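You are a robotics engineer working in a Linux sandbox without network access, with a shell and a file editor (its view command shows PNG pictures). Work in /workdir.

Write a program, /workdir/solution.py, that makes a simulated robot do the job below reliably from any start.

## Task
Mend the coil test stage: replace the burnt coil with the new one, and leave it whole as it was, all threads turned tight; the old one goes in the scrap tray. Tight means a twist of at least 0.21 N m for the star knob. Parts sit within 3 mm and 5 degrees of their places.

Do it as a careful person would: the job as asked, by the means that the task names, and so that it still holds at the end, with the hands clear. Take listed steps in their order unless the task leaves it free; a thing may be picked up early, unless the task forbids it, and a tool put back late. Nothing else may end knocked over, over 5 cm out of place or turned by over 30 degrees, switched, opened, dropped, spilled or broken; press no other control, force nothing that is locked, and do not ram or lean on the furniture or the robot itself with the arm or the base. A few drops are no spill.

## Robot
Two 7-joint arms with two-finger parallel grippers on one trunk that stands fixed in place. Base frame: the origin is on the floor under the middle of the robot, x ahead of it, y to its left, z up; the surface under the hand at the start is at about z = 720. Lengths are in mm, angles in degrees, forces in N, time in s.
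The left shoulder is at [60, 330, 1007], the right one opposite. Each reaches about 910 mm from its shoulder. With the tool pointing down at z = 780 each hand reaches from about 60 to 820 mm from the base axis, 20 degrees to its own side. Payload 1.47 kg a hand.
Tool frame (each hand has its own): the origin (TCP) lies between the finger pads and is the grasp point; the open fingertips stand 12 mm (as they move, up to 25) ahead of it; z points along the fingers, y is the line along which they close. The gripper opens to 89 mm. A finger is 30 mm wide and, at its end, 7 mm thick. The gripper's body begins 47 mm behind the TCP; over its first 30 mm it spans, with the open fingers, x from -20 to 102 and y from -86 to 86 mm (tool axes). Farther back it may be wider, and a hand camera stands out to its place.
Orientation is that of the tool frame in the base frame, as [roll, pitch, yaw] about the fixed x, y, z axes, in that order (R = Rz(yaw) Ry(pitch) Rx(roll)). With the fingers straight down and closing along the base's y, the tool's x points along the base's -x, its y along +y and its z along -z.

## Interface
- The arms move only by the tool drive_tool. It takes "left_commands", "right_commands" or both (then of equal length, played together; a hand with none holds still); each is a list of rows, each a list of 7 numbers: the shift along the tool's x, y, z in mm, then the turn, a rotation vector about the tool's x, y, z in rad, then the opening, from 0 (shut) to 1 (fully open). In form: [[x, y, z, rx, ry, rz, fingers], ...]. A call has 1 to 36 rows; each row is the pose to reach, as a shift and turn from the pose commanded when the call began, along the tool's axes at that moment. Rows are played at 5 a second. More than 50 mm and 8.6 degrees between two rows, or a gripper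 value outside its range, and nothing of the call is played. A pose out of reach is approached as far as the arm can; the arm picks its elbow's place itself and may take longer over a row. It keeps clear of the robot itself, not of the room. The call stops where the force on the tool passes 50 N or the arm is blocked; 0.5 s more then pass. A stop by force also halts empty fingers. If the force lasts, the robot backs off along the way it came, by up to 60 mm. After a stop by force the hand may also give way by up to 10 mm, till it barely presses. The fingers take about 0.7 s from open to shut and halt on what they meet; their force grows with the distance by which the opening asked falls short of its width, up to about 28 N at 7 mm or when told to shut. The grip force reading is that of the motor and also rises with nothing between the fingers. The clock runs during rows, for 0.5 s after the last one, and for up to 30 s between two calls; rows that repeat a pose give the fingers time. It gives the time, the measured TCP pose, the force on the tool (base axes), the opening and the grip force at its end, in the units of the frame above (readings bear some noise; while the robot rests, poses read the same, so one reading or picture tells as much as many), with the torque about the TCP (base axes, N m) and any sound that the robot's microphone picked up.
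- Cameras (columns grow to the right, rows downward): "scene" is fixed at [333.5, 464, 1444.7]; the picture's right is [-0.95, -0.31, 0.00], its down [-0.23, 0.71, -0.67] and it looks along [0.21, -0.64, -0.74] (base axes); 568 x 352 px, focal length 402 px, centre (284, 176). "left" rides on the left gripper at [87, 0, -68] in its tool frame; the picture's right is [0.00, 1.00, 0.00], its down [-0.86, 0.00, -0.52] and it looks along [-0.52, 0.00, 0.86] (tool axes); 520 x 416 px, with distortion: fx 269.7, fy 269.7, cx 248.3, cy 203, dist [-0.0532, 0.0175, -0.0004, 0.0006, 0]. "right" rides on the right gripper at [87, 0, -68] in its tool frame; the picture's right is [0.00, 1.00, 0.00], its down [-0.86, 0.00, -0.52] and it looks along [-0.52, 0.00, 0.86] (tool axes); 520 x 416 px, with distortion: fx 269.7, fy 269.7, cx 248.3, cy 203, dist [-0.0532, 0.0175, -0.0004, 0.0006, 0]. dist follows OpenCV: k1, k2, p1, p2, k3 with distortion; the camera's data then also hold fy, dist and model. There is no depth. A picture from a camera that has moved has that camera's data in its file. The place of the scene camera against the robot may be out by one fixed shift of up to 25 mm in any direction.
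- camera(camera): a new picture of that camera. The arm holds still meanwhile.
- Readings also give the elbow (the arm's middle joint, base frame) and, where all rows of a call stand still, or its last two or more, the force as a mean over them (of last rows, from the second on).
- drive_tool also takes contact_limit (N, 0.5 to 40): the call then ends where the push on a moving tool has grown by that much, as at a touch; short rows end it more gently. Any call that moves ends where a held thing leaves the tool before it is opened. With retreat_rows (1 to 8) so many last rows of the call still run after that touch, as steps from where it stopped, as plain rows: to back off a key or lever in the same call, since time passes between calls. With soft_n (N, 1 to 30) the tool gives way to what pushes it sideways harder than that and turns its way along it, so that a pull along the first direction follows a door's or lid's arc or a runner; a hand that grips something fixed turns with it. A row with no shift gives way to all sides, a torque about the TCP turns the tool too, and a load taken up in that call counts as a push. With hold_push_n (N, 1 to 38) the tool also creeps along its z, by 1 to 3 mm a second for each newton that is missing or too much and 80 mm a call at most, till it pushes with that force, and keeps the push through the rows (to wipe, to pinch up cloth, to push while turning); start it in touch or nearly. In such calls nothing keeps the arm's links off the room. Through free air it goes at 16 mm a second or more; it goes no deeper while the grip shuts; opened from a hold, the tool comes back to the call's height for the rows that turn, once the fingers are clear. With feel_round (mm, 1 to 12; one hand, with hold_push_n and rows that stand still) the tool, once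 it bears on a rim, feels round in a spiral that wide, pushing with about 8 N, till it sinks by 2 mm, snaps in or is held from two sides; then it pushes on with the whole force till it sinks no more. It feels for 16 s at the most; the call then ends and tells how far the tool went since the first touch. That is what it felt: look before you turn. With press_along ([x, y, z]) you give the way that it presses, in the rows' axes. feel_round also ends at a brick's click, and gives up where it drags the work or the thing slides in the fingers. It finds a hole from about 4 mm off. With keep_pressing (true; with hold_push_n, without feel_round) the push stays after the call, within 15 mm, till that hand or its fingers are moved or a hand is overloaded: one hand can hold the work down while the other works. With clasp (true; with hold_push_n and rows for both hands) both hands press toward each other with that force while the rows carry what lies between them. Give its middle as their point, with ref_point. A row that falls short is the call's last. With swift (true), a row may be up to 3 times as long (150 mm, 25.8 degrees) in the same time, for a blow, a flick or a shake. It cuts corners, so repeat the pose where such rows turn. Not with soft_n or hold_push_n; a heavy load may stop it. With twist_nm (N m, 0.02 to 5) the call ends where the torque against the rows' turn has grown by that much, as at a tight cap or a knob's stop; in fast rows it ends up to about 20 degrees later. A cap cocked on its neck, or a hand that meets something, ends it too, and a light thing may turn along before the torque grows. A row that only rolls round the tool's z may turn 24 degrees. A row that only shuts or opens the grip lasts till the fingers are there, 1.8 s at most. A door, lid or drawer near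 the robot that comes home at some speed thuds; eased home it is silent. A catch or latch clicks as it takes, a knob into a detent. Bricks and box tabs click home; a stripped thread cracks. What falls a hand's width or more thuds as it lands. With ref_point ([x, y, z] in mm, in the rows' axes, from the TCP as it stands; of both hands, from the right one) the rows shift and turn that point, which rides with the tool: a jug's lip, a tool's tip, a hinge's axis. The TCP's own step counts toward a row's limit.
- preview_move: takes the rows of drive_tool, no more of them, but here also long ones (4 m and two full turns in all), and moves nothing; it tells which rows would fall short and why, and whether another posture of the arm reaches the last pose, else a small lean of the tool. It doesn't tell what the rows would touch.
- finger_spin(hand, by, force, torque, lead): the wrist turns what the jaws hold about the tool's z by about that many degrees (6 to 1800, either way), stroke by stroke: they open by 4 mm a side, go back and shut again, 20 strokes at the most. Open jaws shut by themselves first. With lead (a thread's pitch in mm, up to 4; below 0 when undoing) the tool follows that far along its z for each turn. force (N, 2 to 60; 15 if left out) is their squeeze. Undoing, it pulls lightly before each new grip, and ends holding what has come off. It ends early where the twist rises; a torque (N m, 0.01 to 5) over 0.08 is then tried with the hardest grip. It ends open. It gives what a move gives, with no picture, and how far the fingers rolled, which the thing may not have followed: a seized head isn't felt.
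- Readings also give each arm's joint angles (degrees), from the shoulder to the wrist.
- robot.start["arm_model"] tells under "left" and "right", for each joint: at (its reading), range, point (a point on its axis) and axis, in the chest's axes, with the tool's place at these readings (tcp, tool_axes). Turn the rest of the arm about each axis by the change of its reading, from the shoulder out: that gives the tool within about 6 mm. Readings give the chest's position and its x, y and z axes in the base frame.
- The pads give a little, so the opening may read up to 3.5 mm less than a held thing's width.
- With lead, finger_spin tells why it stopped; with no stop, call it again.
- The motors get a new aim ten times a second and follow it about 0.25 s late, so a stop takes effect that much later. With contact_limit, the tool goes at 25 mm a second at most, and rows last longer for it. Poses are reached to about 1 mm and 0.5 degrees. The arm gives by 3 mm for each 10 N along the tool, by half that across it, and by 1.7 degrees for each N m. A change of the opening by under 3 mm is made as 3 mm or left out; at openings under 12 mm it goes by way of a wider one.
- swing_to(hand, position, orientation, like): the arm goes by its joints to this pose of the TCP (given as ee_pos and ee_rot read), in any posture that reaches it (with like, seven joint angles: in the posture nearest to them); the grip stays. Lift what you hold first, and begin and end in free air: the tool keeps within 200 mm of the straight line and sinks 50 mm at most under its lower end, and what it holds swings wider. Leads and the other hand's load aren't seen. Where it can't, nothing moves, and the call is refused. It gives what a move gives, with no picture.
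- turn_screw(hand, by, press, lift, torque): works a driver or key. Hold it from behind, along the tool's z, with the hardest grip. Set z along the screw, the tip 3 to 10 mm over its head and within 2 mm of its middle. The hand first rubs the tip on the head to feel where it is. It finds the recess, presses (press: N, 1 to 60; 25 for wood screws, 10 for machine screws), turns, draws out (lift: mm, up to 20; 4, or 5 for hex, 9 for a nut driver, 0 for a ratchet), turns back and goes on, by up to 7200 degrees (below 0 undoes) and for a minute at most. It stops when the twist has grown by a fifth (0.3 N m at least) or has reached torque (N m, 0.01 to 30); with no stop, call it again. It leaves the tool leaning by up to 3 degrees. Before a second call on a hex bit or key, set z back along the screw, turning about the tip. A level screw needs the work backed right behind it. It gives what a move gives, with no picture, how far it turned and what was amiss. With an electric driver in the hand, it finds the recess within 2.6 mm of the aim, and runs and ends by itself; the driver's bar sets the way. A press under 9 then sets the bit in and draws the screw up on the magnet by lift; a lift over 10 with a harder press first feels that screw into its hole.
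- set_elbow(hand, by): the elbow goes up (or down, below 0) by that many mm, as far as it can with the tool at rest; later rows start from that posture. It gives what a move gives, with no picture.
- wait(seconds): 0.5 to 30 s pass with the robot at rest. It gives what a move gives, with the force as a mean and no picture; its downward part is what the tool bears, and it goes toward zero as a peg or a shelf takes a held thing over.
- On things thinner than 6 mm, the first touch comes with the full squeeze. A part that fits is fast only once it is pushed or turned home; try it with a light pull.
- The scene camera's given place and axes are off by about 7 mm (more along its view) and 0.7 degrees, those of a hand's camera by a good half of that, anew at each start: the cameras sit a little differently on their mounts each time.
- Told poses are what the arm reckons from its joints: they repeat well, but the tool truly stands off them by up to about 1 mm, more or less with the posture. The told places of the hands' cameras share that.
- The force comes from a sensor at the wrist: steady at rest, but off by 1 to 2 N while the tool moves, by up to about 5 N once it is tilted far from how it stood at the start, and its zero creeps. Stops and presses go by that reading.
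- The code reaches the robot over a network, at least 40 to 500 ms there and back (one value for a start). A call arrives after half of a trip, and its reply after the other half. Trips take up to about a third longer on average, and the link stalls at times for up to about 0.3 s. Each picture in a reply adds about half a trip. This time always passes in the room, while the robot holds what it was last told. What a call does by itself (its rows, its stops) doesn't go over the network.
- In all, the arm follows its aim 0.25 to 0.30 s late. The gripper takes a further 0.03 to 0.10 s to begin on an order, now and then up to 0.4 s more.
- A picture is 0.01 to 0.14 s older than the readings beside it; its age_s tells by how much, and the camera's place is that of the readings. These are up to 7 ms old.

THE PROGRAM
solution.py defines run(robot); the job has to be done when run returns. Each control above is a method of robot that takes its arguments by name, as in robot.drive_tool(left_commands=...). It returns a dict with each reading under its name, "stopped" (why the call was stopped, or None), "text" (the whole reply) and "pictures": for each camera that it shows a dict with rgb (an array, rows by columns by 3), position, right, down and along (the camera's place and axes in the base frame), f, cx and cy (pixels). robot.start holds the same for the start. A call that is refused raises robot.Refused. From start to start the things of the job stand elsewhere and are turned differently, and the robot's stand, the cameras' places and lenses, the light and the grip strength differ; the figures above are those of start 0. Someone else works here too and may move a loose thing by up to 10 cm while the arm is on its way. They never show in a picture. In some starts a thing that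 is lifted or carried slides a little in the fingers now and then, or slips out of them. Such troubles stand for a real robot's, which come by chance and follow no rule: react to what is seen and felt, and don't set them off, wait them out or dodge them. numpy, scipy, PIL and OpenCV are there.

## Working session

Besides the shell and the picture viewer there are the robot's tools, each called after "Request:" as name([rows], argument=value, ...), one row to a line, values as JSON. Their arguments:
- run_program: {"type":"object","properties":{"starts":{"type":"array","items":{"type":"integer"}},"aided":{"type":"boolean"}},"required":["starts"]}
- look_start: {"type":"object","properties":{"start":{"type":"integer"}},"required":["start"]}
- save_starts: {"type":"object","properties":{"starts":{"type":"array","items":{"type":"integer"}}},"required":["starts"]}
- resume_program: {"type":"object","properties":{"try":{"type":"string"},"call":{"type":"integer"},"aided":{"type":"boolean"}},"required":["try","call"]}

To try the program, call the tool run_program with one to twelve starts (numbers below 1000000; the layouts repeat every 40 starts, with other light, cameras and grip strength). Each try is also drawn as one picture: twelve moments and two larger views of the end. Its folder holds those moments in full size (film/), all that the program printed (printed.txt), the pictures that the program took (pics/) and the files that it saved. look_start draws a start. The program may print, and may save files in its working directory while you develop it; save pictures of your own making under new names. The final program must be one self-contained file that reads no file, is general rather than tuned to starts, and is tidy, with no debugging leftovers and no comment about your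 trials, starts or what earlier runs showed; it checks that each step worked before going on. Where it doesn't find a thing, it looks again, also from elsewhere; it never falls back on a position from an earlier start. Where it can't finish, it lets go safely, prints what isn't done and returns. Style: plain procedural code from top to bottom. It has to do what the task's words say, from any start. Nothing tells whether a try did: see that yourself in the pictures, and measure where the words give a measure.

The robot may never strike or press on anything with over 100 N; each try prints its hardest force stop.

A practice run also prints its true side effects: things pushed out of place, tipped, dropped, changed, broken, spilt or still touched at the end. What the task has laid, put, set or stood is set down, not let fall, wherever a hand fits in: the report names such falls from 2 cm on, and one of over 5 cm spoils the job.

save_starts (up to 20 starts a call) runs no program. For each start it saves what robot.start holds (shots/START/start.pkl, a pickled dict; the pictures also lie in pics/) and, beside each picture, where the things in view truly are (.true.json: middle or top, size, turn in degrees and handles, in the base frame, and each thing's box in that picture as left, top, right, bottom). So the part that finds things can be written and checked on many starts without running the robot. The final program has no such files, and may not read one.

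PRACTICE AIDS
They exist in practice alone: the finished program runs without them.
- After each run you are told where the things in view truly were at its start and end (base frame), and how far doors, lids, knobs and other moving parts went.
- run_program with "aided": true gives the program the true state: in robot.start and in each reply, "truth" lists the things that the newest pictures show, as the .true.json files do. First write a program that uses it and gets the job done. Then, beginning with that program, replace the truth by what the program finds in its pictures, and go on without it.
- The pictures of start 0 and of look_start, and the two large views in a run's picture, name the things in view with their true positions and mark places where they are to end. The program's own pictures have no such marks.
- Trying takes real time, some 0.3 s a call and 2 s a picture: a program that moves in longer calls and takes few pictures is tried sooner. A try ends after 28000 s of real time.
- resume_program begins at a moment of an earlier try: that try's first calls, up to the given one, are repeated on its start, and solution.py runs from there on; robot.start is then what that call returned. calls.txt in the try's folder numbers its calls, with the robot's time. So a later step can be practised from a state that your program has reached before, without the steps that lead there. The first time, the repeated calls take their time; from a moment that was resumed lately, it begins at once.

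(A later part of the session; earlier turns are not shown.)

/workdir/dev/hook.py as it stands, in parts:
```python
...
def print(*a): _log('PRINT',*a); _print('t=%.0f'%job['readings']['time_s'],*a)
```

View /tmp/m.png

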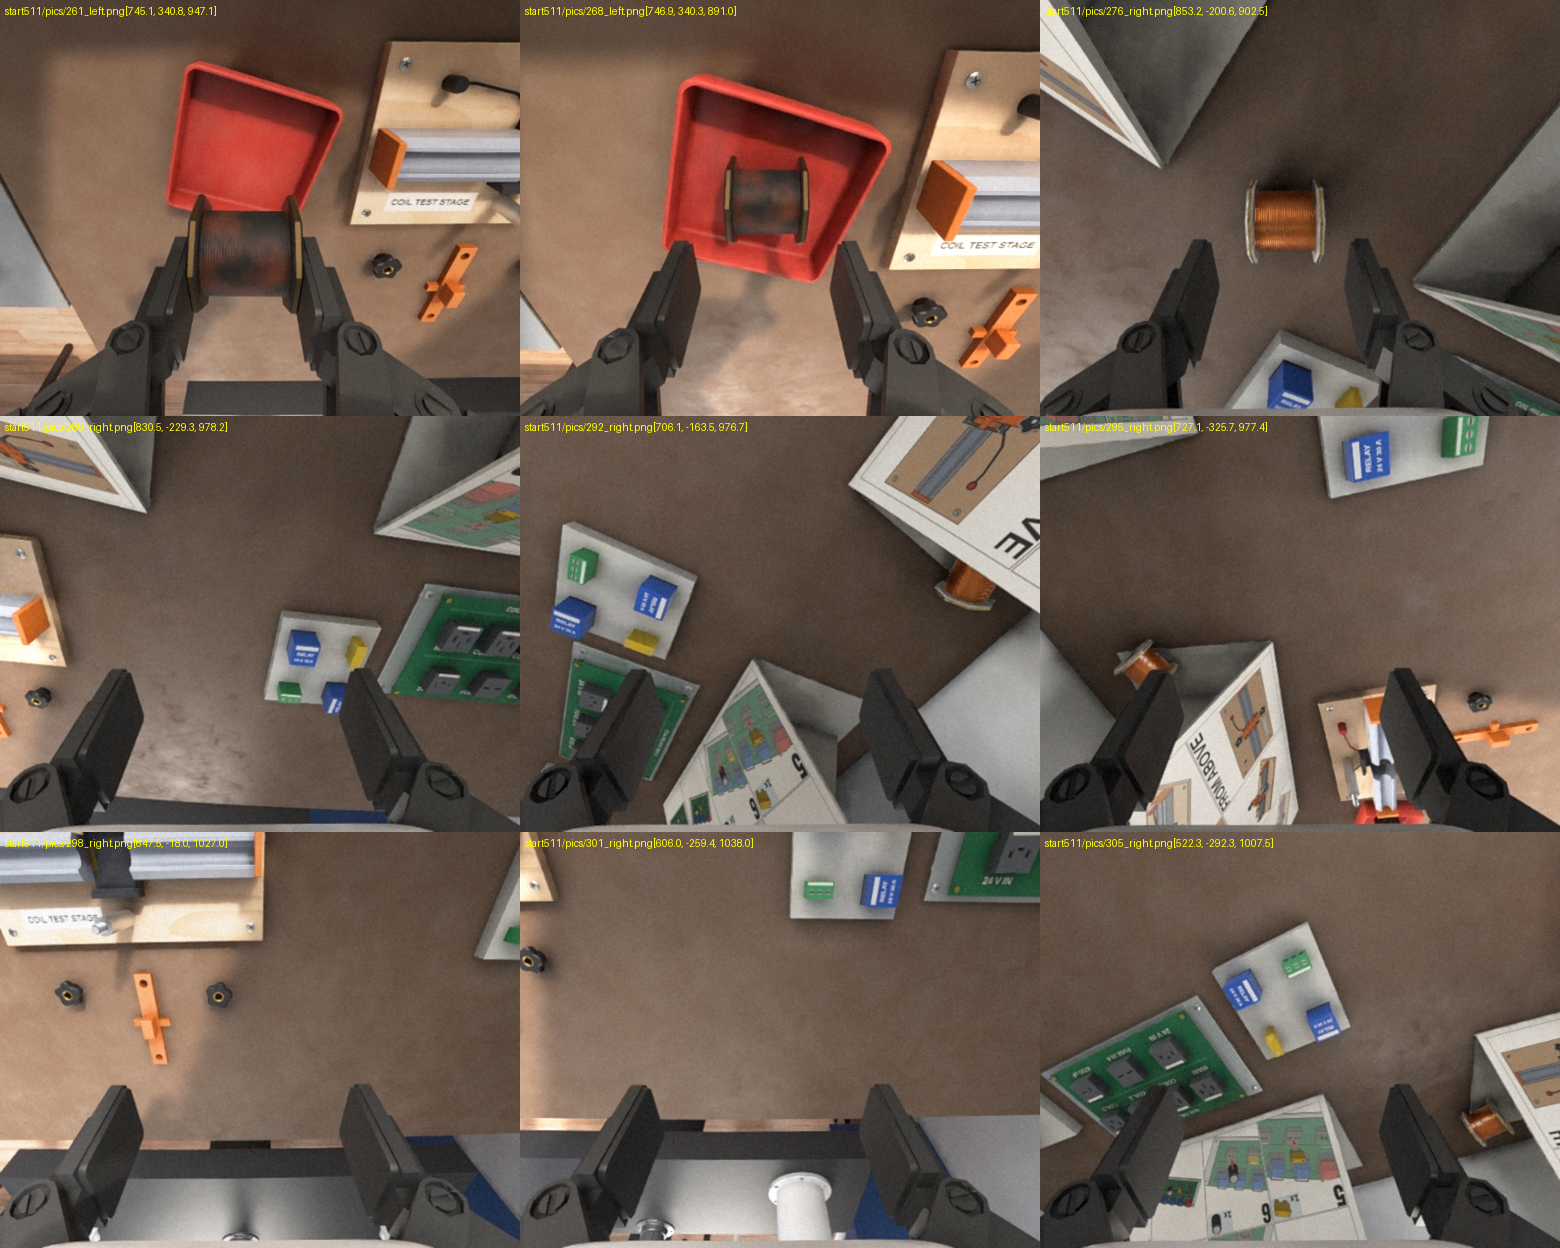

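Request:
run_program(starts=[516,517,518,519,520,521,522,523,524,525,526,527], aided=false)

```text
start 516: the program ran to its end; ended at 979 s after 479 calls; force stops 0; side effects: none; picture: runs/035_start516/film.png
truly, at the start (base frame, mm): new coil middle [533.0, -210.0, 745.0], turned -27.0 degrees; coil clamp middle [615.0, 0.0, 799.0], turned -90.0 degrees; star knob middle [562.0, 0.0, 803.0], turned -90.0 degrees; star knob middle [668.0, 0.0, 803.0], turned -90.0 degrees; burnt coil middle [615.0, 0.0, 761.0], turned -90.0 degrees; scrap top [488.0, 214.0, 724.0], turned -69.0 degrees; scrap tray middle [488.0, 214.0, 735.0], turned -69.0 degrees; terminal block middle [545.0, -415.0, 741.0], turned -90.0 degrees; blue relay middle [615.0, -415.0, 744.0], turned -90.0 degrees; blue relay middle [545.0, -475.0, 744.0], turned 0.0 degrees; left parts holder middle [580.0, -445.0, 728.0], turned -90.0 degrees; yellow fuse middle [615.0, -475.0, 741.0], turned 0.0 degrees
truly, at the end (base frame, mm): new coil middle [616.0, 0.0, 761.0], turned -90.0 degrees; coil clamp middle [616.0, 1.0, 799.0], turned -90.0 degrees; star knob middle [562.0, 0.0, 803.0], turned -6.0 degrees; star knob middle [668.0, 0.0, 803.0], turned -11.0 degrees; burnt coil middle [489.0, 213.0, 749.0], turned -90.0 degrees; scrap top [488.0, 214.0, 724.0], turned -69.0 degrees; scrap tray middle [488.0, 214.0, 735.0], turned -69.0 degrees; terminal block middle [545.0, -415.0, 741.0], turned -90.0 degrees; blue relay middle [615.0, -415.0, 744.0], turned -90.0 degrees; blue relay middle [545.0, -475.0, 744.0], turned 0.0 degrees; left parts holder middle [580.0, -445.0, 728.0], turned -90.0 degrees; yellow fuse middle [615.0, -475.0, 741.0], turned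 0.0 degrees; red magnet middle [465.0, 550.0, 730.0], turned -90.0 degrees
The far knob is tight at 0.33 N m.
The near knob is tight at 0.36 N m.
The stage is mended.

start 517: the program ran to its end; ended at 963 s after 533 calls; force stops 0; side effects: none; picture: runs/035_start517/film.png
truly, at the start (base frame, mm): new coil middle [474.0, -55.0, 745.0], turned 94.0 degrees; coil clamp middle [615.0, 50.0, 799.0], turned -90.0 degrees; star knob middle [562.0, 50.0, 803.0], turned -90.0 degrees; star knob middle [668.0, 50.0, 803.0], turned -90.0 degrees; burnt coil middle [615.0, 50.0, 761.0], turned -90.0 degrees; scrap top [457.0, 210.0, 724.0], turned -101.0 degrees; scrap tray middle [457.0, 210.0, 735.0], turned -101.0 degrees; terminal block middle [545.0, -365.0, 741.0], turned -90.0 degrees
truly, at the end (base frame, mm): new coil middle [616.0, 50.0, 761.0], turned 90.0 degrees; coil clamp middle [616.0, 50.0, 799.0], turned -90.0 degrees; star knob middle [562.0, 50.0, 803.0], turned 76.0 degrees; star knob middle [668.0, 50.0, 803.0], turned 44.0 degrees; burnt coil middle [458.0, 211.0, 749.0], turned -90.0 degrees; scrap top [457.0, 210.0, 724.0], turned -101.0 degrees; scrap tray middle [457.0, 210.0, 735.0], turned -101.0 degrees; terminal block middle [545.0, -365.0, 741.0], turned -90.0 degrees; blue relay middle [615.0, -365.0, 744.0], turned -90.0 degrees; blue relay middle [545.0, -425.0, 744.0], turned 0.0 degrees; left parts holder middle [580.0, -395.0, 728.0], turned -90.0 degrees; yellow fuse middle [615.0, -425.0, 741.0], turned 0.0 degrees
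Trouble: the near knob slipped out of the fingers.
Trouble: the burnt coil slipped out of the fingers.
The far knob is tight at 0.36 N m.
Trouble: the near knob slipped out of the fingers.
The near knob is tight at 0.33 N m.
The stage is mended.

start 518: the program ran to its end; ended at 1211 s after 650 calls; force stops 0; side effects: none; picture: runs/035_start518/film.png
truly, at the start (base frame, mm): new coil middle [601.0, -242.0, 745.0], turned 1.0 degrees; coil clamp middle [665.0, -50.0, 799.0], turned -90.0 degrees; star knob middle [612.0, -50.0, 803.0], turned -90.0 degrees; star knob middle [718.0, -50.0, 803.0], turned -90.0 degrees; burnt coil middle [665.0, -50.0, 761.0], turned -90.0 degrees; scrap top [556.0, 198.0, 724.0], turned -62.0 degrees; scrap tray middle [556.0, 198.0, 735.0], turned -62.0 degrees; terminal block middle [595.0, -465.0, 741.0], turned -90.0 degrees
truly, at the end (base frame, mm): new coil middle [665.0, -50.0, 761.0], turned -90.0 degrees; coil clamp middle [666.0, -49.0, 799.0], turned -90.0 degrees; star knob middle [612.0, -50.0, 803.0], turned -6.0 degrees; star knob middle [718.0, -50.0, 803.0], turned -175.0 degrees; burnt coil middle [556.0, 199.0, 749.0], turned 90.0 degrees; scrap top [556.0, 198.0, 724.0], turned -62.0 degrees; scrap tray middle [556.0, 198.0, 735.0], turned -62.0 degrees; terminal block middle [595.0, -465.0, 741.0], turned -90.0 degrees; blue relay middle [665.0, -465.0, 744.0], turned -90.0 degrees; blue relay middle [595.0, -525.0, 744.0], turned 0.0 degrees; left parts holder middle [630.0, -495.0, 728.0], turned -90.0 degrees; thumb nut middle [645.0, 505.0, 727.0], turned -90.0 degrees; yellow fuse middle [665.0, -525.0, 741.0], turned 0.0 degrees
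Trouble: the burnt coil slipped out of the fingers.
The far knob is tight at 0.33 N m.
The near knob is tight at 0.35 N m.
The stage is mended.

start 519: the program ran to its end; ended at 884 s after 467 calls; force stops 0; side effects: none; picture: runs/035_start519/film.png
truly, at the start (base frame, mm): new coil middle [510.0, -102.0, 745.0], turned -23.0 degrees; coil clamp middle [615.0, 50.0, 799.0], turned -90.0 degrees; star knob middle [562.0, 50.0, 803.0], turned -90.0 degrees; star knob middle [668.0, 50.0, 803.0], turned -90.0 degrees; burnt coil middle [615.0, 50.0, 761.0], turned -90.0 degrees; scrap top [524.0, 294.0, 724.0], turned -92.0 degrees; terminal block middle [545.0, -365.0, 741.0], turned -90.0 degrees; scrap tray middle [524.0, 294.0, 735.0], turned -92.0 degrees; blue relay middle [615.0, -365.0, 744.0], turned -90.0 degrees; blue relay middle [545.0, -425.0, 744.0], turned 0.0 degrees; left parts holder middle [580.0, -395.0, 728.0], turned -90.0 degrees; yellow fuse middle [615.0, -425.0, 741.0], turned 0.0 degrees
truly, at the end (base frame, mm): new coil middle [615.0, 50.0, 761.0], turned 90.0 degrees; coil clamp middle [615.0, 50.0, 799.0], turned -90.0 degrees; star knob middle [562.0, 50.0, 803.0], turned 81.0 degrees; star knob middle [668.0, 50.0, 803.0], turned 67.0 degrees; burnt coil middle [524.0, 293.0, 749.0], turned -90.0 degrees; scrap top [524.0, 294.0, 724.0], turned -92.0 degrees; scrap tray middle [524.0, 294.0, 735.0], turned -92.0 degrees; terminal block middle [545.0, -365.0, 741.0], turned -90.0 degrees; blue relay middle [615.0, -365.0, 744.0], turned -90.0 degrees; blue relay middle [545.0, -425.0, 744.0], turned 0.0 degrees; left parts holder middle [580.0, -395.0, 728.0], turned -90.0 degrees;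 yellow fuse middle [615.0, -425.0, 741.0], turned 0.0 degrees
The far knob is tight at 0.34 N m.
The near knob is tight at 0.34 N m.
The stage is mended.

start 520: the program ran to its end; ended at 766 s after 466 calls; force stops 0; side effects: none; picture: runs/035_start520/film.png
truly, at the start (base frame, mm): new coil middle [478.0, -278.0, 745.0], turned -180.0 degrees; coil clamp middle [615.0, -100.0, 799.0], turned -90.0 degrees; star knob middle [562.0, -100.0, 803.0], turned -90.0 degrees; star knob middle [668.0, -100.0, 803.0], turned -90.0 degrees; burnt coil middle [615.0, -100.0, 761.0], turned -90.0 degrees; scrap top [473.0, 105.0, 724.0], turned -60.0 degrees; scrap tray middle [473.0, 105.0, 735.0], turned -60.0 degrees; red magnet middle [465.0, 450.0, 730.0], turned -90.0 degrees; thumb nut middle [595.0, 455.0, 727.0], turned -90.0 degrees
truly, at the end (base frame, mm): new coil middle [616.0, -99.0, 761.0], turned 90.0 degrees; coil clamp middle [616.0, -99.0, 799.0], turned -90.0 degrees; star knob middle [562.0, -100.0, 803.0], turned -11.0 degrees; star knob middle [668.0, -100.0, 803.0], turned -18.0 degrees; burnt coil middle [473.0, 107.0, 749.0], turned -90.0 degrees; scrap top [473.0, 105.0, 724.0], turned -60.0 degrees; scrap tray middle [473.0, 105.0, 735.0], turned -60.0 degrees; blue magnet middle [480.0, 505.0, 730.0], turned -90.0 degrees; terminal block middle [545.0, -515.0, 741.0], turned -90.0 degrees; blue relay middle [615.0, -515.0, 744.0], turned -90.0 degrees; leaflet middle [853.0, -115.0, 853.0], turned -97.0 degrees; left parts holder middle [580.0, -545.0, 728.0], turned -90.0 degrees; blue relay middle [545.0, -575.0, 744.0], turned 0.0 degrees
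The far knob is tight at 0.40 N m.
The near knob is tight at 0.36 N m.
The stage is mended.

start 521: the program ran to its end; ended at 919 s after 463 calls; force stops 0; side effects: none; picture: runs/035_start521/film.png
truly, at the start (base frame, mm): new coil middle [435.0, -184.0, 745.0], turned -101.0 degrees; coil clamp middle [615.0, 0.0, 799.0], turned -90.0 degrees; star knob middle [562.0, 0.0, 803.0], turned -90.0 degrees; star knob middle [668.0, 0.0, 803.0], turned -90.0 degrees; burnt coil middle [615.0, 0.0, 761.0], turned -90.0 degrees; scrap top [625.0, 247.0, 724.0], turned -75.0 degrees; scrap tray middle [625.0, 247.0, 735.0], turned -75.0 degrees; terminal block middle [545.0, -415.0, 741.0], turned -90.0 degrees; blue relay middle [615.0, -415.0, 744.0], turned -90.0 degrees; blue relay middle [545.0, -475.0, 744.0], turned 0.0 degrees; left parts holder middle [580.0, -445.0, 728.0], turned -90.0 degrees
truly, at the end (base frame, mm): new coil middle [615.0, 0.0, 761.0], turned -90.0 degrees; coil clamp middle [615.0, 0.0, 799.0], turned -90.0 degrees; star knob middle [562.0, 0.0, 803.0], turned -6.0 degrees; star knob middle [668.0, 0.0, 803.0], turned -26.0 degrees; burnt coil middle [625.0, 245.0, 749.0], turned -90.0 degrees; scrap tray middle [625.0, 247.0, 735.0], turned -75.0 degrees; terminal block middle [545.0, -415.0, 741.0], turned -90.0 degrees; blue relay middle [615.0, -415.0, 744.0], turned -90.0 degrees; blue relay middle [545.0, -475.0, 744.0], turned 0.0 degrees; left parts holder middle [580.0, -445.0, 728.0], turned -90.0 degrees; yellow fuse middle [615.0, -475.0, 741.0], turned 0.0 degrees; leaflet middle [816.0, 56.0, 853.0], turned -92.0 degrees; red magnet middle [465.0, 550.0, 730.0], turned -90.0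 degrees
The far knob is tight at 0.37 N m.
The near knob is tight at 0.34 N m.
The stage is mended.

start 522: the program ran to its end; ended at 750 s after 452 calls; force stops 0; side effects: none; picture: runs/035_start522/film.png
truly, at the start (base frame, mm): new coil middle [533.0, 6.0, 745.0], turned -169.0 degrees; coil clamp middle [665.0, 100.0, 799.0], turned -90.0 degrees; star knob middle [612.0, 100.0, 803.0], turned -90.0 degrees; star knob middle [718.0, 100.0, 803.0], turned -90.0 degrees; burnt coil middle [665.0, 100.0, 761.0], turned -90.0 degrees; scrap top [684.0, 359.0, 724.0], turned -80.0 degrees; terminal block middle [595.0, -315.0, 741.0], turned -90.0 degrees; scrap tray middle [684.0, 359.0, 735.0], turned -80.0 degrees; blue relay middle [595.0, -375.0, 744.0], turned 0.0 degrees; blue relay middle [665.0, -315.0, 744.0], turned -90.0 degrees; left parts holder middle [630.0, -345.0, 728.0], turned -90.0 degrees; yellow fuse middle [665.0, -375.0, 741.0], turned 0.0 degrees
truly, at the end (base frame, mm): new coil middle [666.0, 100.0, 761.0], turned -90.0 degrees; coil clamp middle [666.0, 100.0, 799.0], turned -90.0 degrees; star knob middle [612.0, 100.0, 803.0], turned 83.0 degrees; star knob middle [718.0, 100.0, 803.0], turned 74.0 degrees; burnt coil middle [683.0, 359.0, 749.0], turned -90.0 degrees; terminal block middle [595.0, -315.0, 741.0], turned -90.0 degrees; blue relay middle [595.0, -375.0, 744.0], turned 0.0 degrees; blue relay middle [665.0, -315.0, 744.0], turned -90.0 degrees; left parts holder middle [630.0, -345.0, 728.0], turned -90.0 degrees; yellow fuse middle [665.0, -375.0, 741.0], turned 0.0 degrees; scrap tray middle [684.0, 359.0, 735.0], turned -80.0 degrees
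The far knob is tight at 0.36 N m.
The near knob is tight at 0.34 N m.
The stage is mended.

start 523: the program ran to its end; ended at 873 s after 474 calls; force stops 0; side effects: none; picture: runs/035_start523/film.png
truly, at the start (base frame, mm): new coil middle [461.0, -244.0, 745.0], turned -40.0 degrees; coil clamp middle [615.0, -50.0, 799.0], turned -90.0 degrees; star knob middle [562.0, -50.0, 803.0], turned -90.0 degrees; star knob middle [668.0, -50.0, 803.0], turned -90.0 degrees; burnt coil middle [615.0, -50.0, 761.0], turned -90.0 degrees; scrap top [510.0, 203.0, 724.0], turned -80.0 degrees; scrap tray middle [510.0, 203.0, 735.0], turned -80.0 degrees; terminal block middle [545.0, -465.0, 741.0], turned -90.0 degrees; blue relay middle [615.0, -465.0, 744.0], turned -90.0 degrees
truly, at the end (base frame, mm): new coil middle [615.0, -49.0, 761.0], turned -90.0 degrees; coil clamp middle [615.0, -49.0, 799.0], turned -90.0 degrees; star knob middle [562.0, -50.0, 803.0], turned -11.0 degrees; star knob middle [668.0, -50.0, 803.0], turned -30.0 degrees; burnt coil middle [511.0, 205.0, 749.0], turned -90.0 degrees; scrap top [510.0, 203.0, 724.0], turned -80.0 degrees; scrap tray middle [510.0, 203.0, 735.0], turned -80.0 degrees; terminal block middle [545.0, -465.0, 741.0], turned -90.0 degrees; blue relay middle [615.0, -465.0, 744.0], turned -90.0 degrees; red magnet middle [465.0, 500.0, 730.0], turned -90.0 degrees; blue relay middle [545.0, -525.0, 744.0], turned 0.0 degrees; left parts holder middle [580.0, -495.0, 728.0], turned -90.0 degrees; yellow fuse middle [615.0, -525.0, 741.0], turned 0.0 degrees
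The far knob is tight at 0.38 N m.
The near knob is tight at 0.35 N m.
The stage is mended.

start 524: the program ran to its end; ended at 810 s after 467 calls; force stops 0; side effects: none; picture: runs/035_start524/film.png
truly, at the start (base frame, mm): new coil middle [482.0, -138.0, 745.0], turned 38.0 degrees; coil clamp middle [615.0, 100.0, 799.0], turned -90.0 degrees; star knob middle [562.0, 100.0, 803.0], turned -90.0 degrees; star knob middle [668.0, 100.0, 803.0], turned -90.0 degrees; burnt coil middle [615.0, 100.0, 761.0], turned -90.0 degrees; scrap top [548.0, 348.0, 724.0], turned -105.0 degrees; terminal block middle [545.0, -315.0, 741.0], turned -90.0 degrees; blue relay middle [615.0, -315.0, 744.0], turned -90.0 degrees; blue relay middle [545.0, -375.0, 744.0], turned 0.0 degrees; left parts holder middle [580.0, -345.0, 728.0], turned -90.0 degrees; yellow fuse middle [615.0, -375.0, 741.0], turned 0.0 degrees; scrap tray middle [548.0, 348.0, 735.0], turned -105.0 degrees
truly, at the end (base frame, mm): new coil middle [616.0, 99.0, 761.0], turned 90.0 degrees; coil clamp middle [616.0, 100.0, 799.0], turned -90.0 degrees; star knob middle [562.0, 100.0, 803.0], turned 79.0 degrees; star knob middle [668.0, 100.0, 803.0], turned 84.0 degrees; burnt coil middle [548.0, 347.0, 749.0], turned -90.0 degrees; scrap top [548.0, 348.0, 724.0], turned -105.0 degrees; terminal block middle [545.0, -315.0, 741.0], turned -90.0 degrees; blue relay middle [545.0, -375.0, 744.0], turned 0.0 degrees; blue relay middle [615.0, -315.0, 744.0], turned -90.0 degrees; scrap tray middle [548.0, 348.0, 735.0], turned -105.0 degrees; left parts holder middle [580.0, -345.0, 728.0], turned -90.0 degrees; yellow fuse middle [615.0, -375.0, 741.0],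 turned 0.0 degrees; leaflet middle [842.0, 95.0, 853.0], turned -81.0 degrees
The far knob is tight at 0.34 N m.
The near knob is tight at 0.36 N m.
The stage is mended.

start 525: the program ran to its end; ended at 871 s after 480 calls; force stops 0; side effects: none; picture: runs/035_start525/film.png
truly, at the start (base frame, mm): new coil middle [532.0, -29.0, 745.0], turned -103.0 degrees; coil clamp middle [665.0, 100.0, 799.0], turned -90.0 degrees; star knob middle [612.0, 100.0, 803.0], turned -90.0 degrees; star knob middle [718.0, 100.0, 803.0], turned -90.0 degrees; burnt coil middle [665.0, 100.0, 761.0], turned -90.0 degrees; scrap top [512.0, 242.0, 724.0], turned -115.0 degrees; scrap tray middle [512.0, 242.0, 735.0], turned -115.0 degrees
truly, at the end (base frame, mm): new coil middle [666.0, 101.0, 761.0], turned -90.0 degrees; coil clamp middle [666.0, 100.0, 799.0], turned -90.0 degrees; star knob middle [612.0, 100.0, 803.0], turned 79.0 degrees; star knob middle [718.0, 100.0, 803.0], turned 85.0 degrees; burnt coil middle [513.0, 240.0, 749.0], turned -90.0 degrees; scrap top [512.0, 242.0, 724.0], turned -115.0 degrees; scrap tray middle [512.0, 242.0, 735.0], turned -115.0 degrees; terminal block middle [595.0, -315.0, 741.0], turned -90.0 degrees; blue relay middle [595.0, -375.0, 744.0], turned 0.0 degrees; blue relay middle [665.0, -315.0, 744.0], turned -90.0 degrees; left parts holder middle [630.0, -345.0, 728.0], turned -90.0 degrees; yellow fuse middle [665.0, -375.0, 741.0], turned 0.0 degrees
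The far knob is tight at 0.34 N m.
The near knob is tight at 0.35 N m.
The stage is mended.

start 526: the program ran to its end; ended at 943 s after 484 calls; force stops 0; side effects: none; picture: runs/035_start526/film.png
truly, at the start (base frame, mm): new coil middle [364.0, -174.0, 745.0], turned -16.0 degrees; coil clamp middle [615.0, 0.0, 799.0], turned -90.0 degrees; star knob middle [562.0, 0.0, 803.0], turned -90.0 degrees; star knob middle [668.0, 0.0, 803.0], turned -90.0 degrees; burnt coil middle [615.0, 0.0, 761.0], turned -90.0 degrees; scrap top [588.0, 260.0, 724.0], turned -78.0 degrees; blue relay middle [615.0, -415.0, 744.0], turned -90.0 degrees; terminal block middle [545.0, -415.0, 741.0], turned -90.0 degrees; scrap tray middle [588.0, 260.0, 735.0], turned -78.0 degrees; blue relay middle [545.0, -475.0, 744.0], turned 0.0 degrees; left parts holder middle [580.0, -445.0, 728.0], turned -90.0 degrees; yellow fuse middle [615.0, -475.0, 741.0], turned 0.0 degrees; thumb nut middle [595.0, 555.0, 727.0], turned -90.0 degrees; rotor sensor middle [705.0, 545.0, 737.0], turned -90.0 degrees; red magnet middle [465.0, 550.0, 730.0], turned -90.0 degrees; sensor holder middle [705.0, 545.0, 726.0], turned -90.0 degrees
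truly, at the end (base frame, mm): new coil middle [616.0, 0.0, 761.0], turned 90.0 degrees; coil clamp middle [616.0, 0.0, 799.0], turned -90.0 degrees; star knob middle [562.0, 0.0, 803.0], turned -8.0 degrees; star knob middle [668.0, 0.0, 803.0], turned -11.0 degrees; burnt coil middle [588.0, 260.0, 749.0], turned -90.0 degrees; scrap top [588.0, 260.0, 724.0], turned -78.0 degrees; scrap tray middle [588.0, 260.0, 735.0], turned -78.0 degrees; terminal block middle [545.0, -415.0, 741.0], turned -90.0 degrees; blue relay middle [615.0, -415.0, 744.0], turned -90.0 degrees; blue relay middle [545.0, -475.0, 744.0], turned 0.0 degrees; left parts holder middle [580.0, -445.0, 728.0], turned -90.0 degrees; yellow fuse middle [615.0, -475.0, 741.0], turned 0.0 degrees
The far knob is tight at 0.34 N m.
The near knob is tight at 0.34 N m.
The stage is mended.

start 527: the program ran to its end; ended at 1031 s after 574 calls; force stops 0; side effects: none; picture: runs/035_start527/film.png
truly, at the start (base frame, mm): new coil middle [566.0, -257.0, 745.0], turned 111.0 degrees; coil clamp middle [665.0, -50.0, 799.0], turned -90.0 degrees; star knob middle [612.0, -50.0, 803.0], turned -90.0 degrees; star knob middle [718.0, -50.0, 803.0], turned -90.0 degrees; burnt coil middle [665.0, -50.0, 761.0], turned -90.0 degrees; scrap top [661.0, 197.0, 724.0], turned -115.0 degrees; scrap tray middle [661.0, 197.0, 735.0], turned -115.0 degrees; terminal block middle [595.0, -465.0, 741.0], turned -90.0 degrees
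truly, at the end (base frame, mm): new coil middle [665.0, -50.0, 761.0], turned 90.0 degrees; coil clamp middle [666.0, -50.0, 799.0], turned -89.0 degrees; star knob middle [612.0, -50.0, 803.0], turned -12.0 degrees; star knob middle [718.0, -50.0, 803.0], turned -109.0 degrees; burnt coil middle [662.0, 195.0, 749.0], turned -90.0 degrees; scrap top [661.0, 197.0, 724.0], turned -115.0 degrees; scrap tray middle [661.0, 197.0, 735.0], turned -115.0 degrees; terminal block middle [595.0, -465.0, 741.0], turned -90.0 degrees; blue relay middle [665.0, -465.0, 744.0], turned -90.0 degrees; blue relay middle [595.0, -525.0, 744.0], turned 0.0 degrees; left parts holder middle [630.0, -495.0, 728.0], turned -90.0 degrees; thumb nut middle [645.0, 505.0, 727.0], turned -90.0 degrees; yellow fuse middle [665.0, -525.0, 741.0], turned 0.0 degrees
The far knob is tight at 0.33 N m.
The near knob is tight at 0.35 N m.
The stage is mended.
```

```bash
cd /workdir && cmp solution.py dev/final_v2.py && echo same && wc -l solution.py && python3 -c "import ast;ast.parse(open('solution.py').read());print('parses')" && grep -n -i -E "truth|open\(|imwrite|pickle|debug|savez|np\.save" solution.py | head; ls
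```

```text
same
1436 solution.py
parses
dev
pics
runs
shots
solution.py
src
start0
```

Request:
run_program(starts=[528,529,530,531,532,533,534,535], aided=false)

```text
start 528: the program ran to its end; ended at 801 s after 461 calls; force stops 0; side effects: none; picture: runs/036_start528/film.png
truly, at the start (base frame, mm): new coil middle [453.0, -305.0, 745.0], turned 3.0 degrees; coil clamp middle [615.0, -100.0, 799.0], turned -90.0 degrees; star knob middle [562.0, -100.0, 803.0], turned -90.0 degrees; star knob middle [668.0, -100.0, 803.0], turned -90.0 degrees; burnt coil middle [615.0, -100.0, 761.0], turned -90.0 degrees; scrap top [559.0, 171.0, 724.0], turned -102.0 degrees; terminal block middle [545.0, -515.0, 741.0], turned -90.0 degrees; blue relay middle [615.0, -515.0, 744.0], turned -90.0 degrees; blue relay middle [545.0, -575.0, 744.0], turned 0.0 degrees; scrap tray middle [559.0, 171.0, 735.0], turned -102.0 degrees; left parts holder middle [580.0, -545.0, 728.0], turned -90.0 degrees; yellow fuse middle [615.0, -575.0, 741.0], turned 0.0 degrees
truly, at the end (base frame, mm): new coil middle [615.0, -100.0, 761.0], turned -90.0 degrees; coil clamp middle [616.0, -99.0, 799.0], turned -90.0 degrees; star knob middle [562.0, -100.0, 803.0], turned 21.0 degrees; star knob middle [668.0, -100.0, 803.0], turned -107.0 degrees; burnt coil middle [560.0, 170.0, 749.0], turned -90.0 degrees; scrap top [559.0, 171.0, 724.0], turned -102.0 degrees; scrap tray middle [559.0, 171.0, 735.0], turned -102.0 degrees; thumb nut middle [595.0, 455.0, 727.0], turned -90.0 degrees; terminal block middle [545.0, -515.0, 741.0], turned -90.0 degrees; blue relay middle [615.0, -515.0, 744.0], turned -90.0 degrees; rotor sensor middle [705.0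, 445.0, 737.0], turned -90.0 degrees; sensor holder middle [705.0, 445.0, 726.0], turned -90.0 degrees; left parts holder middle [580.0, -545.0, 728.0], turned -90.0 degrees; blue relay middle [545.0, -575.0, 744.0], turned 0.0 degrees
The far knob is tight at 0.37 N m.
The near knob is tight at 0.35 N m.
The stage is mended.

start 529: the program ran to its end; ended at 852 s after 484 calls; force stops 0; side effects: none; picture: runs/036_start529/film.png
truly, at the start (base frame, mm): new coil middle [389.0, -223.0, 745.0], turned -25.0 degrees; coil clamp middle [615.0, -50.0, 799.0], turned -90.0 degrees; star knob middle [562.0, -50.0, 803.0], turned -90.0 degrees; star knob middle [668.0, -50.0, 803.0], turned -90.0 degrees; burnt coil middle [615.0, -50.0, 761.0], turned -90.0 degrees; scrap top [607.0, 230.0, 724.0], turned -80.0 degrees; scrap tray middle [607.0, 230.0, 735.0], turned -80.0 degrees; terminal block middle [545.0, -465.0, 741.0], turned -90.0 degrees; red magnet middle [465.0, 500.0, 730.0], turned -90.0 degrees
truly, at the end (base frame, mm): new coil middle [615.0, -50.0, 761.0], turned 91.0 degrees; coil clamp middle [616.0, -50.0, 799.0], turned -89.0 degrees; star knob middle [562.0, -50.0, 803.0], turned -9.0 degrees; star knob middle [668.0, -50.0, 803.0], turned -17.0 degrees; burnt coil middle [607.0, 230.0, 749.0], turned -90.0 degrees; scrap top [607.0, 230.0, 724.0], turned -80.0 degrees; scrap tray middle [607.0, 230.0, 735.0], turned -80.0 degrees; terminal block middle [545.0, -465.0, 741.0], turned -90.0 degrees; blue relay middle [615.0, -465.0, 744.0], turned -90.0 degrees; blue relay middle [545.0, -525.0, 744.0], turned 0.0 degrees; left parts holder middle [580.0, -495.0, 728.0], turned -90.0 degrees; yellow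 fuse middle [615.0, -525.0, 741.0], turned 0.0 degrees
The far knob is tight at 0.41 N m.
The near knob is tight at 0.35 N m.
The stage is mended.

start 530: the program ran to its end; ended at 948 s after 514 calls; force stops 0; side effects: none; picture: runs/036_start530/film.png
truly, at the start (base frame, mm): new coil middle [519.0, -161.0, 745.0], turned 84.0 degrees; coil clamp middle [665.0, -100.0, 799.0], turned -90.0 degrees; star knob middle [612.0, -100.0, 803.0], turned -90.0 degrees; star knob middle [718.0, -100.0, 803.0], turned -90.0 degrees; burnt coil middle [665.0, -100.0, 761.0], turned -90.0 degrees; scrap top [602.0, 161.0, 724.0], turned -119.0 degrees; scrap tray middle [602.0, 161.0, 735.0], turned -119.0 degrees; red magnet middle [515.0, 450.0, 730.0], turned -90.0 degrees; leaflet middle [899.0, -6.0, 853.0], turned -96.0 degrees
truly, at the end (base frame, mm): new coil middle [665.0, -100.0, 761.0], turned 90.0 degrees; coil clamp middle [666.0, -99.0, 799.0], turned -90.0 degrees; star knob middle [612.0, -100.0, 803.0], turned -163.0 degrees; star knob middle [718.0, -100.0, 803.0], turned -22.0 degrees; burnt coil middle [598.0, 161.0, 749.0], turned -90.0 degrees; scrap top [602.0, 161.0, 724.0], turned -119.0 degrees; scrap tray middle [602.0, 161.0, 735.0], turned -119.0 degrees; terminal block middle [595.0, -515.0, 741.0], turned -90.0 degrees; blue relay middle [665.0, -515.0, 744.0], turned -90.0 degrees
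Trouble: the near knob slipped out of the fingers.
The far knob is tight at 0.42 N m.
The near knob is tight at 0.39 N m.
The stage is mended.

start 531: the program ran to its end; ended at 1149 s after 581 calls; force stops 0; side effects: none; picture: runs/036_start531/film.png
truly, at the start (base frame, mm): new coil middle [448.0, -55.0, 745.0], turned -171.0 degrees; coil clamp middle [665.0, -50.0, 799.0], turned -90.0 degrees; star knob middle [612.0, -50.0, 803.0], turned -90.0 degrees; star knob middle [718.0, -50.0, 803.0], turned -90.0 degrees; burnt coil middle [665.0, -50.0, 761.0], turned -90.0 degrees; scrap top [655.0, 232.0, 724.0], turned -119.0 degrees
truly, at the end (base frame, mm): new coil middle [665.0, -50.0, 761.0], turned -90.0 degrees; coil clamp middle [666.0, -50.0, 799.0], turned -90.0 degrees; star knob middle [612.0, -50.0, 803.0], turned 19.0 degrees; star knob middle [718.0, -50.0, 803.0], turned -106.0 degrees; burnt coil middle [657.0, 232.0, 749.0], turned -90.0 degrees; scrap tray middle [655.0, 232.0, 735.0], turned -119.0 degrees; terminal block middle [595.0, -465.0, 741.0], turned -90.0 degrees; blue relay middle [665.0, -465.0, 744.0], turned -90.0 degrees; blue relay middle [595.0, -525.0, 744.0], turned 0.0 degrees; left parts holder middle [630.0, -495.0, 728.0], turned -90.0 degrees; yellow fuse middle [665.0, -525.0, 741.0], turned 0.0 degrees
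Trouble: the far knob slipped out of the fingers.
The far knob is tight at 0.34 N m.
The near knob is tight at 0.36 N m.
The stage is mended.

start 532: the program ran to its end; ended at 789 s after 495 calls; force stops 0; side effects: none; picture: runs/036_start532/film.png
truly, at the start (base frame, mm): new coil middle [568.0, -164.0, 745.0], turned 28.0 degrees; coil clamp middle [615.0, 50.0, 799.0], turned -90.0 degrees; star knob middle [562.0, 50.0, 803.0], turned -90.0 degrees; star knob middle [668.0, 50.0, 803.0], turned -90.0 degrees; burnt coil middle [615.0, 50.0, 761.0], turned -90.0 degrees; scrap top [616.0, 307.0, 724.0], turned -103.0 degrees; terminal block middle [545.0, -365.0, 741.0], turned -90.0 degrees; blue relay middle [615.0, -365.0, 744.0], turned -90.0 degrees; blue relay middle [545.0, -425.0, 744.0], turned 0.0 degrees; left parts holder middle [580.0, -395.0, 728.0], turned -90.0 degrees; yellow fuse middle [615.0, -425.0, 741.0], turned 0.0 degrees; scrap tray middle [616.0, 307.0, 735.0], turned -103.0 degrees; leaflet middle [830.0, 58.0, 853.0], turned -85.0 degrees
truly, at the end (base frame, mm): new coil middle [615.0, 51.0, 761.0], turned 90.0 degrees; coil clamp middle [616.0, 50.0, 799.0], turned -90.0 degrees; star knob middle [562.0, 50.0, 803.0], turned 76.0 degrees; star knob middle [668.0, 50.0, 803.0], turned 79.0 degrees; burnt coil middle [614.0, 307.0, 749.0], turned -91.0 degrees; scrap top [616.0, 307.0, 724.0], turned -103.0 degrees; terminal block middle [545.0, -365.0, 741.0], turned -90.0 degrees; scrap tray middle [616.0, 307.0, 735.0], turned -103.0 degrees; blue relay middle [615.0, -365.0, 744.0], turned -90.0 degrees; blue relay middle [545.0, -425.0, 744.0], turned 0.0 degrees; left parts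 holder middle [580.0, -395.0, 728.0], turned -90.0 degrees; yellow fuse middle [615.0, -425.0, 741.0], turned 0.0 degrees; leaflet middle [830.0, 58.0, 853.0], turned -85.0 degrees
Trouble: the fingers missed the clamp.
The far knob is tight at 0.35 N m.
The near knob is tight at 0.39 N m.
The stage is mended.

start 533: the program ran to its end; ended at 1197 s after 598 calls; force stops 0; side effects: none; picture: runs/036_start533/film.png
truly, at the start (base frame, mm): new coil middle [671.0, -272.0, 745.0], turned 18.0 degrees; coil clamp middle [665.0, -50.0, 799.0], turned -90.0 degrees; star knob middle [612.0, -50.0, 803.0], turned -90.0 degrees; star knob middle [718.0, -50.0, 803.0], turned -90.0 degrees; burnt coil middle [665.0, -50.0, 761.0], turned -90.0 degrees; scrap top [565.0, 185.0, 724.0], turned -85.0 degrees; scrap tray middle [565.0, 185.0, 735.0], turned -85.0 degrees; terminal block middle [595.0, -465.0, 741.0], turned -90.0 degrees
truly, at the end (base frame, mm): new coil middle [665.0, -49.0, 761.0], turned -89.0 degrees; coil clamp middle [665.0, -49.0, 799.0], turned -90.0 degrees; star knob middle [612.0, -50.0, 803.0], turned -24.0 degrees; star knob middle [718.0, -50.0, 803.0], turned -109.0 degrees; burnt coil middle [565.0, 187.0, 749.0], turned -90.0 degrees; scrap top [565.0, 185.0, 724.0], turned -85.0 degrees; scrap tray middle [565.0, 185.0, 735.0], turned -85.0 degrees; terminal block middle [595.0, -465.0, 741.0], turned -90.0 degrees; blue relay middle [665.0, -465.0, 744.0], turned -90.0 degrees; blue relay middle [595.0, -525.0, 744.0], turned 0.0 degrees; left parts holder middle [630.0, -495.0, 728.0], turned -90.0 degrees; thumb nut middle [645.0, 505.0, 727.0], turned -90.0 degrees; yellow fuse middle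 [665.0, -525.0, 741.0], turned 0.0 degrees
Trouble: the new coil slipped out of the fingers.
Trouble: the new coil slipped out of the fingers.
The far knob is tight at 0.40 N m.
The near knob is tight at 0.39 N m.
The stage is mended.

start 534: the program ran to its end; ended at 1141 s after 589 calls; force stops 0; side effects: none; picture: runs/036_start534/film.png
truly, at the start (base frame, mm): new coil middle [613.0, -243.0, 745.0], turned 111.0 degrees; coil clamp middle [665.0, 50.0, 799.0], turned -90.0 degrees; star knob middle [612.0, 50.0, 803.0], turned -90.0 degrees; star knob middle [718.0, 50.0, 803.0], turned -90.0 degrees; burnt coil middle [665.0, 50.0, 761.0], turned -90.0 degrees; scrap top [502.0, 233.0, 724.0], turned -80.0 degrees; scrap tray middle [502.0, 233.0, 735.0], turned -80.0 degrees; terminal block middle [595.0, -365.0, 741.0], turned -90.0 degrees; blue relay middle [595.0, -425.0, 744.0], turned 0.0 degrees; blue relay middle [665.0, -365.0, 744.0], turned -90.0 degrees; left parts holder middle [630.0, -395.0, 728.0], turned -90.0 degrees; yellow fuse middle [665.0, -425.0, 741.0], turned 0.0 degrees
truly, at the end (base frame, mm): new coil middle [665.0, 50.0, 761.0], turned 90.0 degrees; coil clamp middle [665.0, 51.0, 799.0], turned -90.0 degrees; star knob middle [612.0, 50.0, 803.0], turned 78.0 degrees; star knob middle [718.0, 50.0, 803.0], turned -41.0 degrees; burnt coil middle [502.0, 235.0, 749.0], turned -90.0 degrees; scrap top [502.0, 233.0, 724.0], turned -80.0 degrees; scrap tray middle [502.0, 233.0, 735.0], turned -80.0 degrees; terminal block middle [595.0, -365.0, 741.0], turned -90.0 degrees; blue relay middle [595.0, -425.0, 744.0], turned 0.0 degrees; blue relay middle [665.0, -365.0, 744.0],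 turned -90.0 degrees; left parts holder middle [630.0, -395.0, 728.0], turned -90.0 degrees; yellow fuse middle [665.0, -425.0, 741.0], turned 0.0 degrees
The far knob is tight at 0.34 N m.
The near knob is tight at 0.34 N m.
The stage is mended.

start 535: the program ran to its end; ended at 1170 s after 561 calls; force stops 0; side effects: none; picture: runs/036_start535/film.png
truly, at the start (base frame, mm): new coil middle [456.0, 16.0, 745.0], turned 34.0 degrees; coil clamp middle [665.0, -50.0, 799.0], turned -90.0 degrees; star knob middle [612.0, -50.0, 803.0], turned -90.0 degrees; star knob middle [718.0, -50.0, 803.0], turned -90.0 degrees; burnt coil middle [665.0, -50.0, 761.0], turned -90.0 degrees; scrap top [553.0, 165.0, 724.0], turned -81.0 degrees; scrap tray middle [553.0, 165.0, 735.0], turned -81.0 degrees; red magnet middle [515.0, 500.0, 730.0], turned -90.0 degrees; thumb nut middle [645.0, 505.0, 727.0], turned -90.0 degrees; blue magnet middle [530.0, 555.0, 730.0], turned -90.0 degrees
truly, at the end (base frame, mm): new coil middle [664.0, -50.0, 761.0], turned -90.0 degrees; coil clamp middle [665.0, -49.0, 799.0], turned -90.0 degrees; star knob middle [612.0, -50.0, 803.0], turned -13.0 degrees; star knob middle [718.0, -50.0, 803.0], turned -106.0 degrees; burnt coil middle [554.0, 165.0, 749.0], turned -91.0 degrees; scrap top [553.0, 165.0, 724.0], turned -81.0 degrees; scrap tray middle [553.0, 165.0, 735.0], turned -81.0 degrees; terminal block middle [595.0, -465.0, 741.0], turned -90.0 degrees; blue relay middle [665.0, -465.0, 744.0], turned -90.0 degrees; blue relay middle [595.0, -525.0, 744.0], turned 0.0 degrees; left parts holder middle [630.0, -495.0, 728.0], turned -90.0 degrees; yellow fuse middle [665.0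, -525.0, 741.0], turned 0.0 degrees
The far knob is tight at 0.35 N m.
The near knob is tight at 0.33 N m.
The stage is mended.
```

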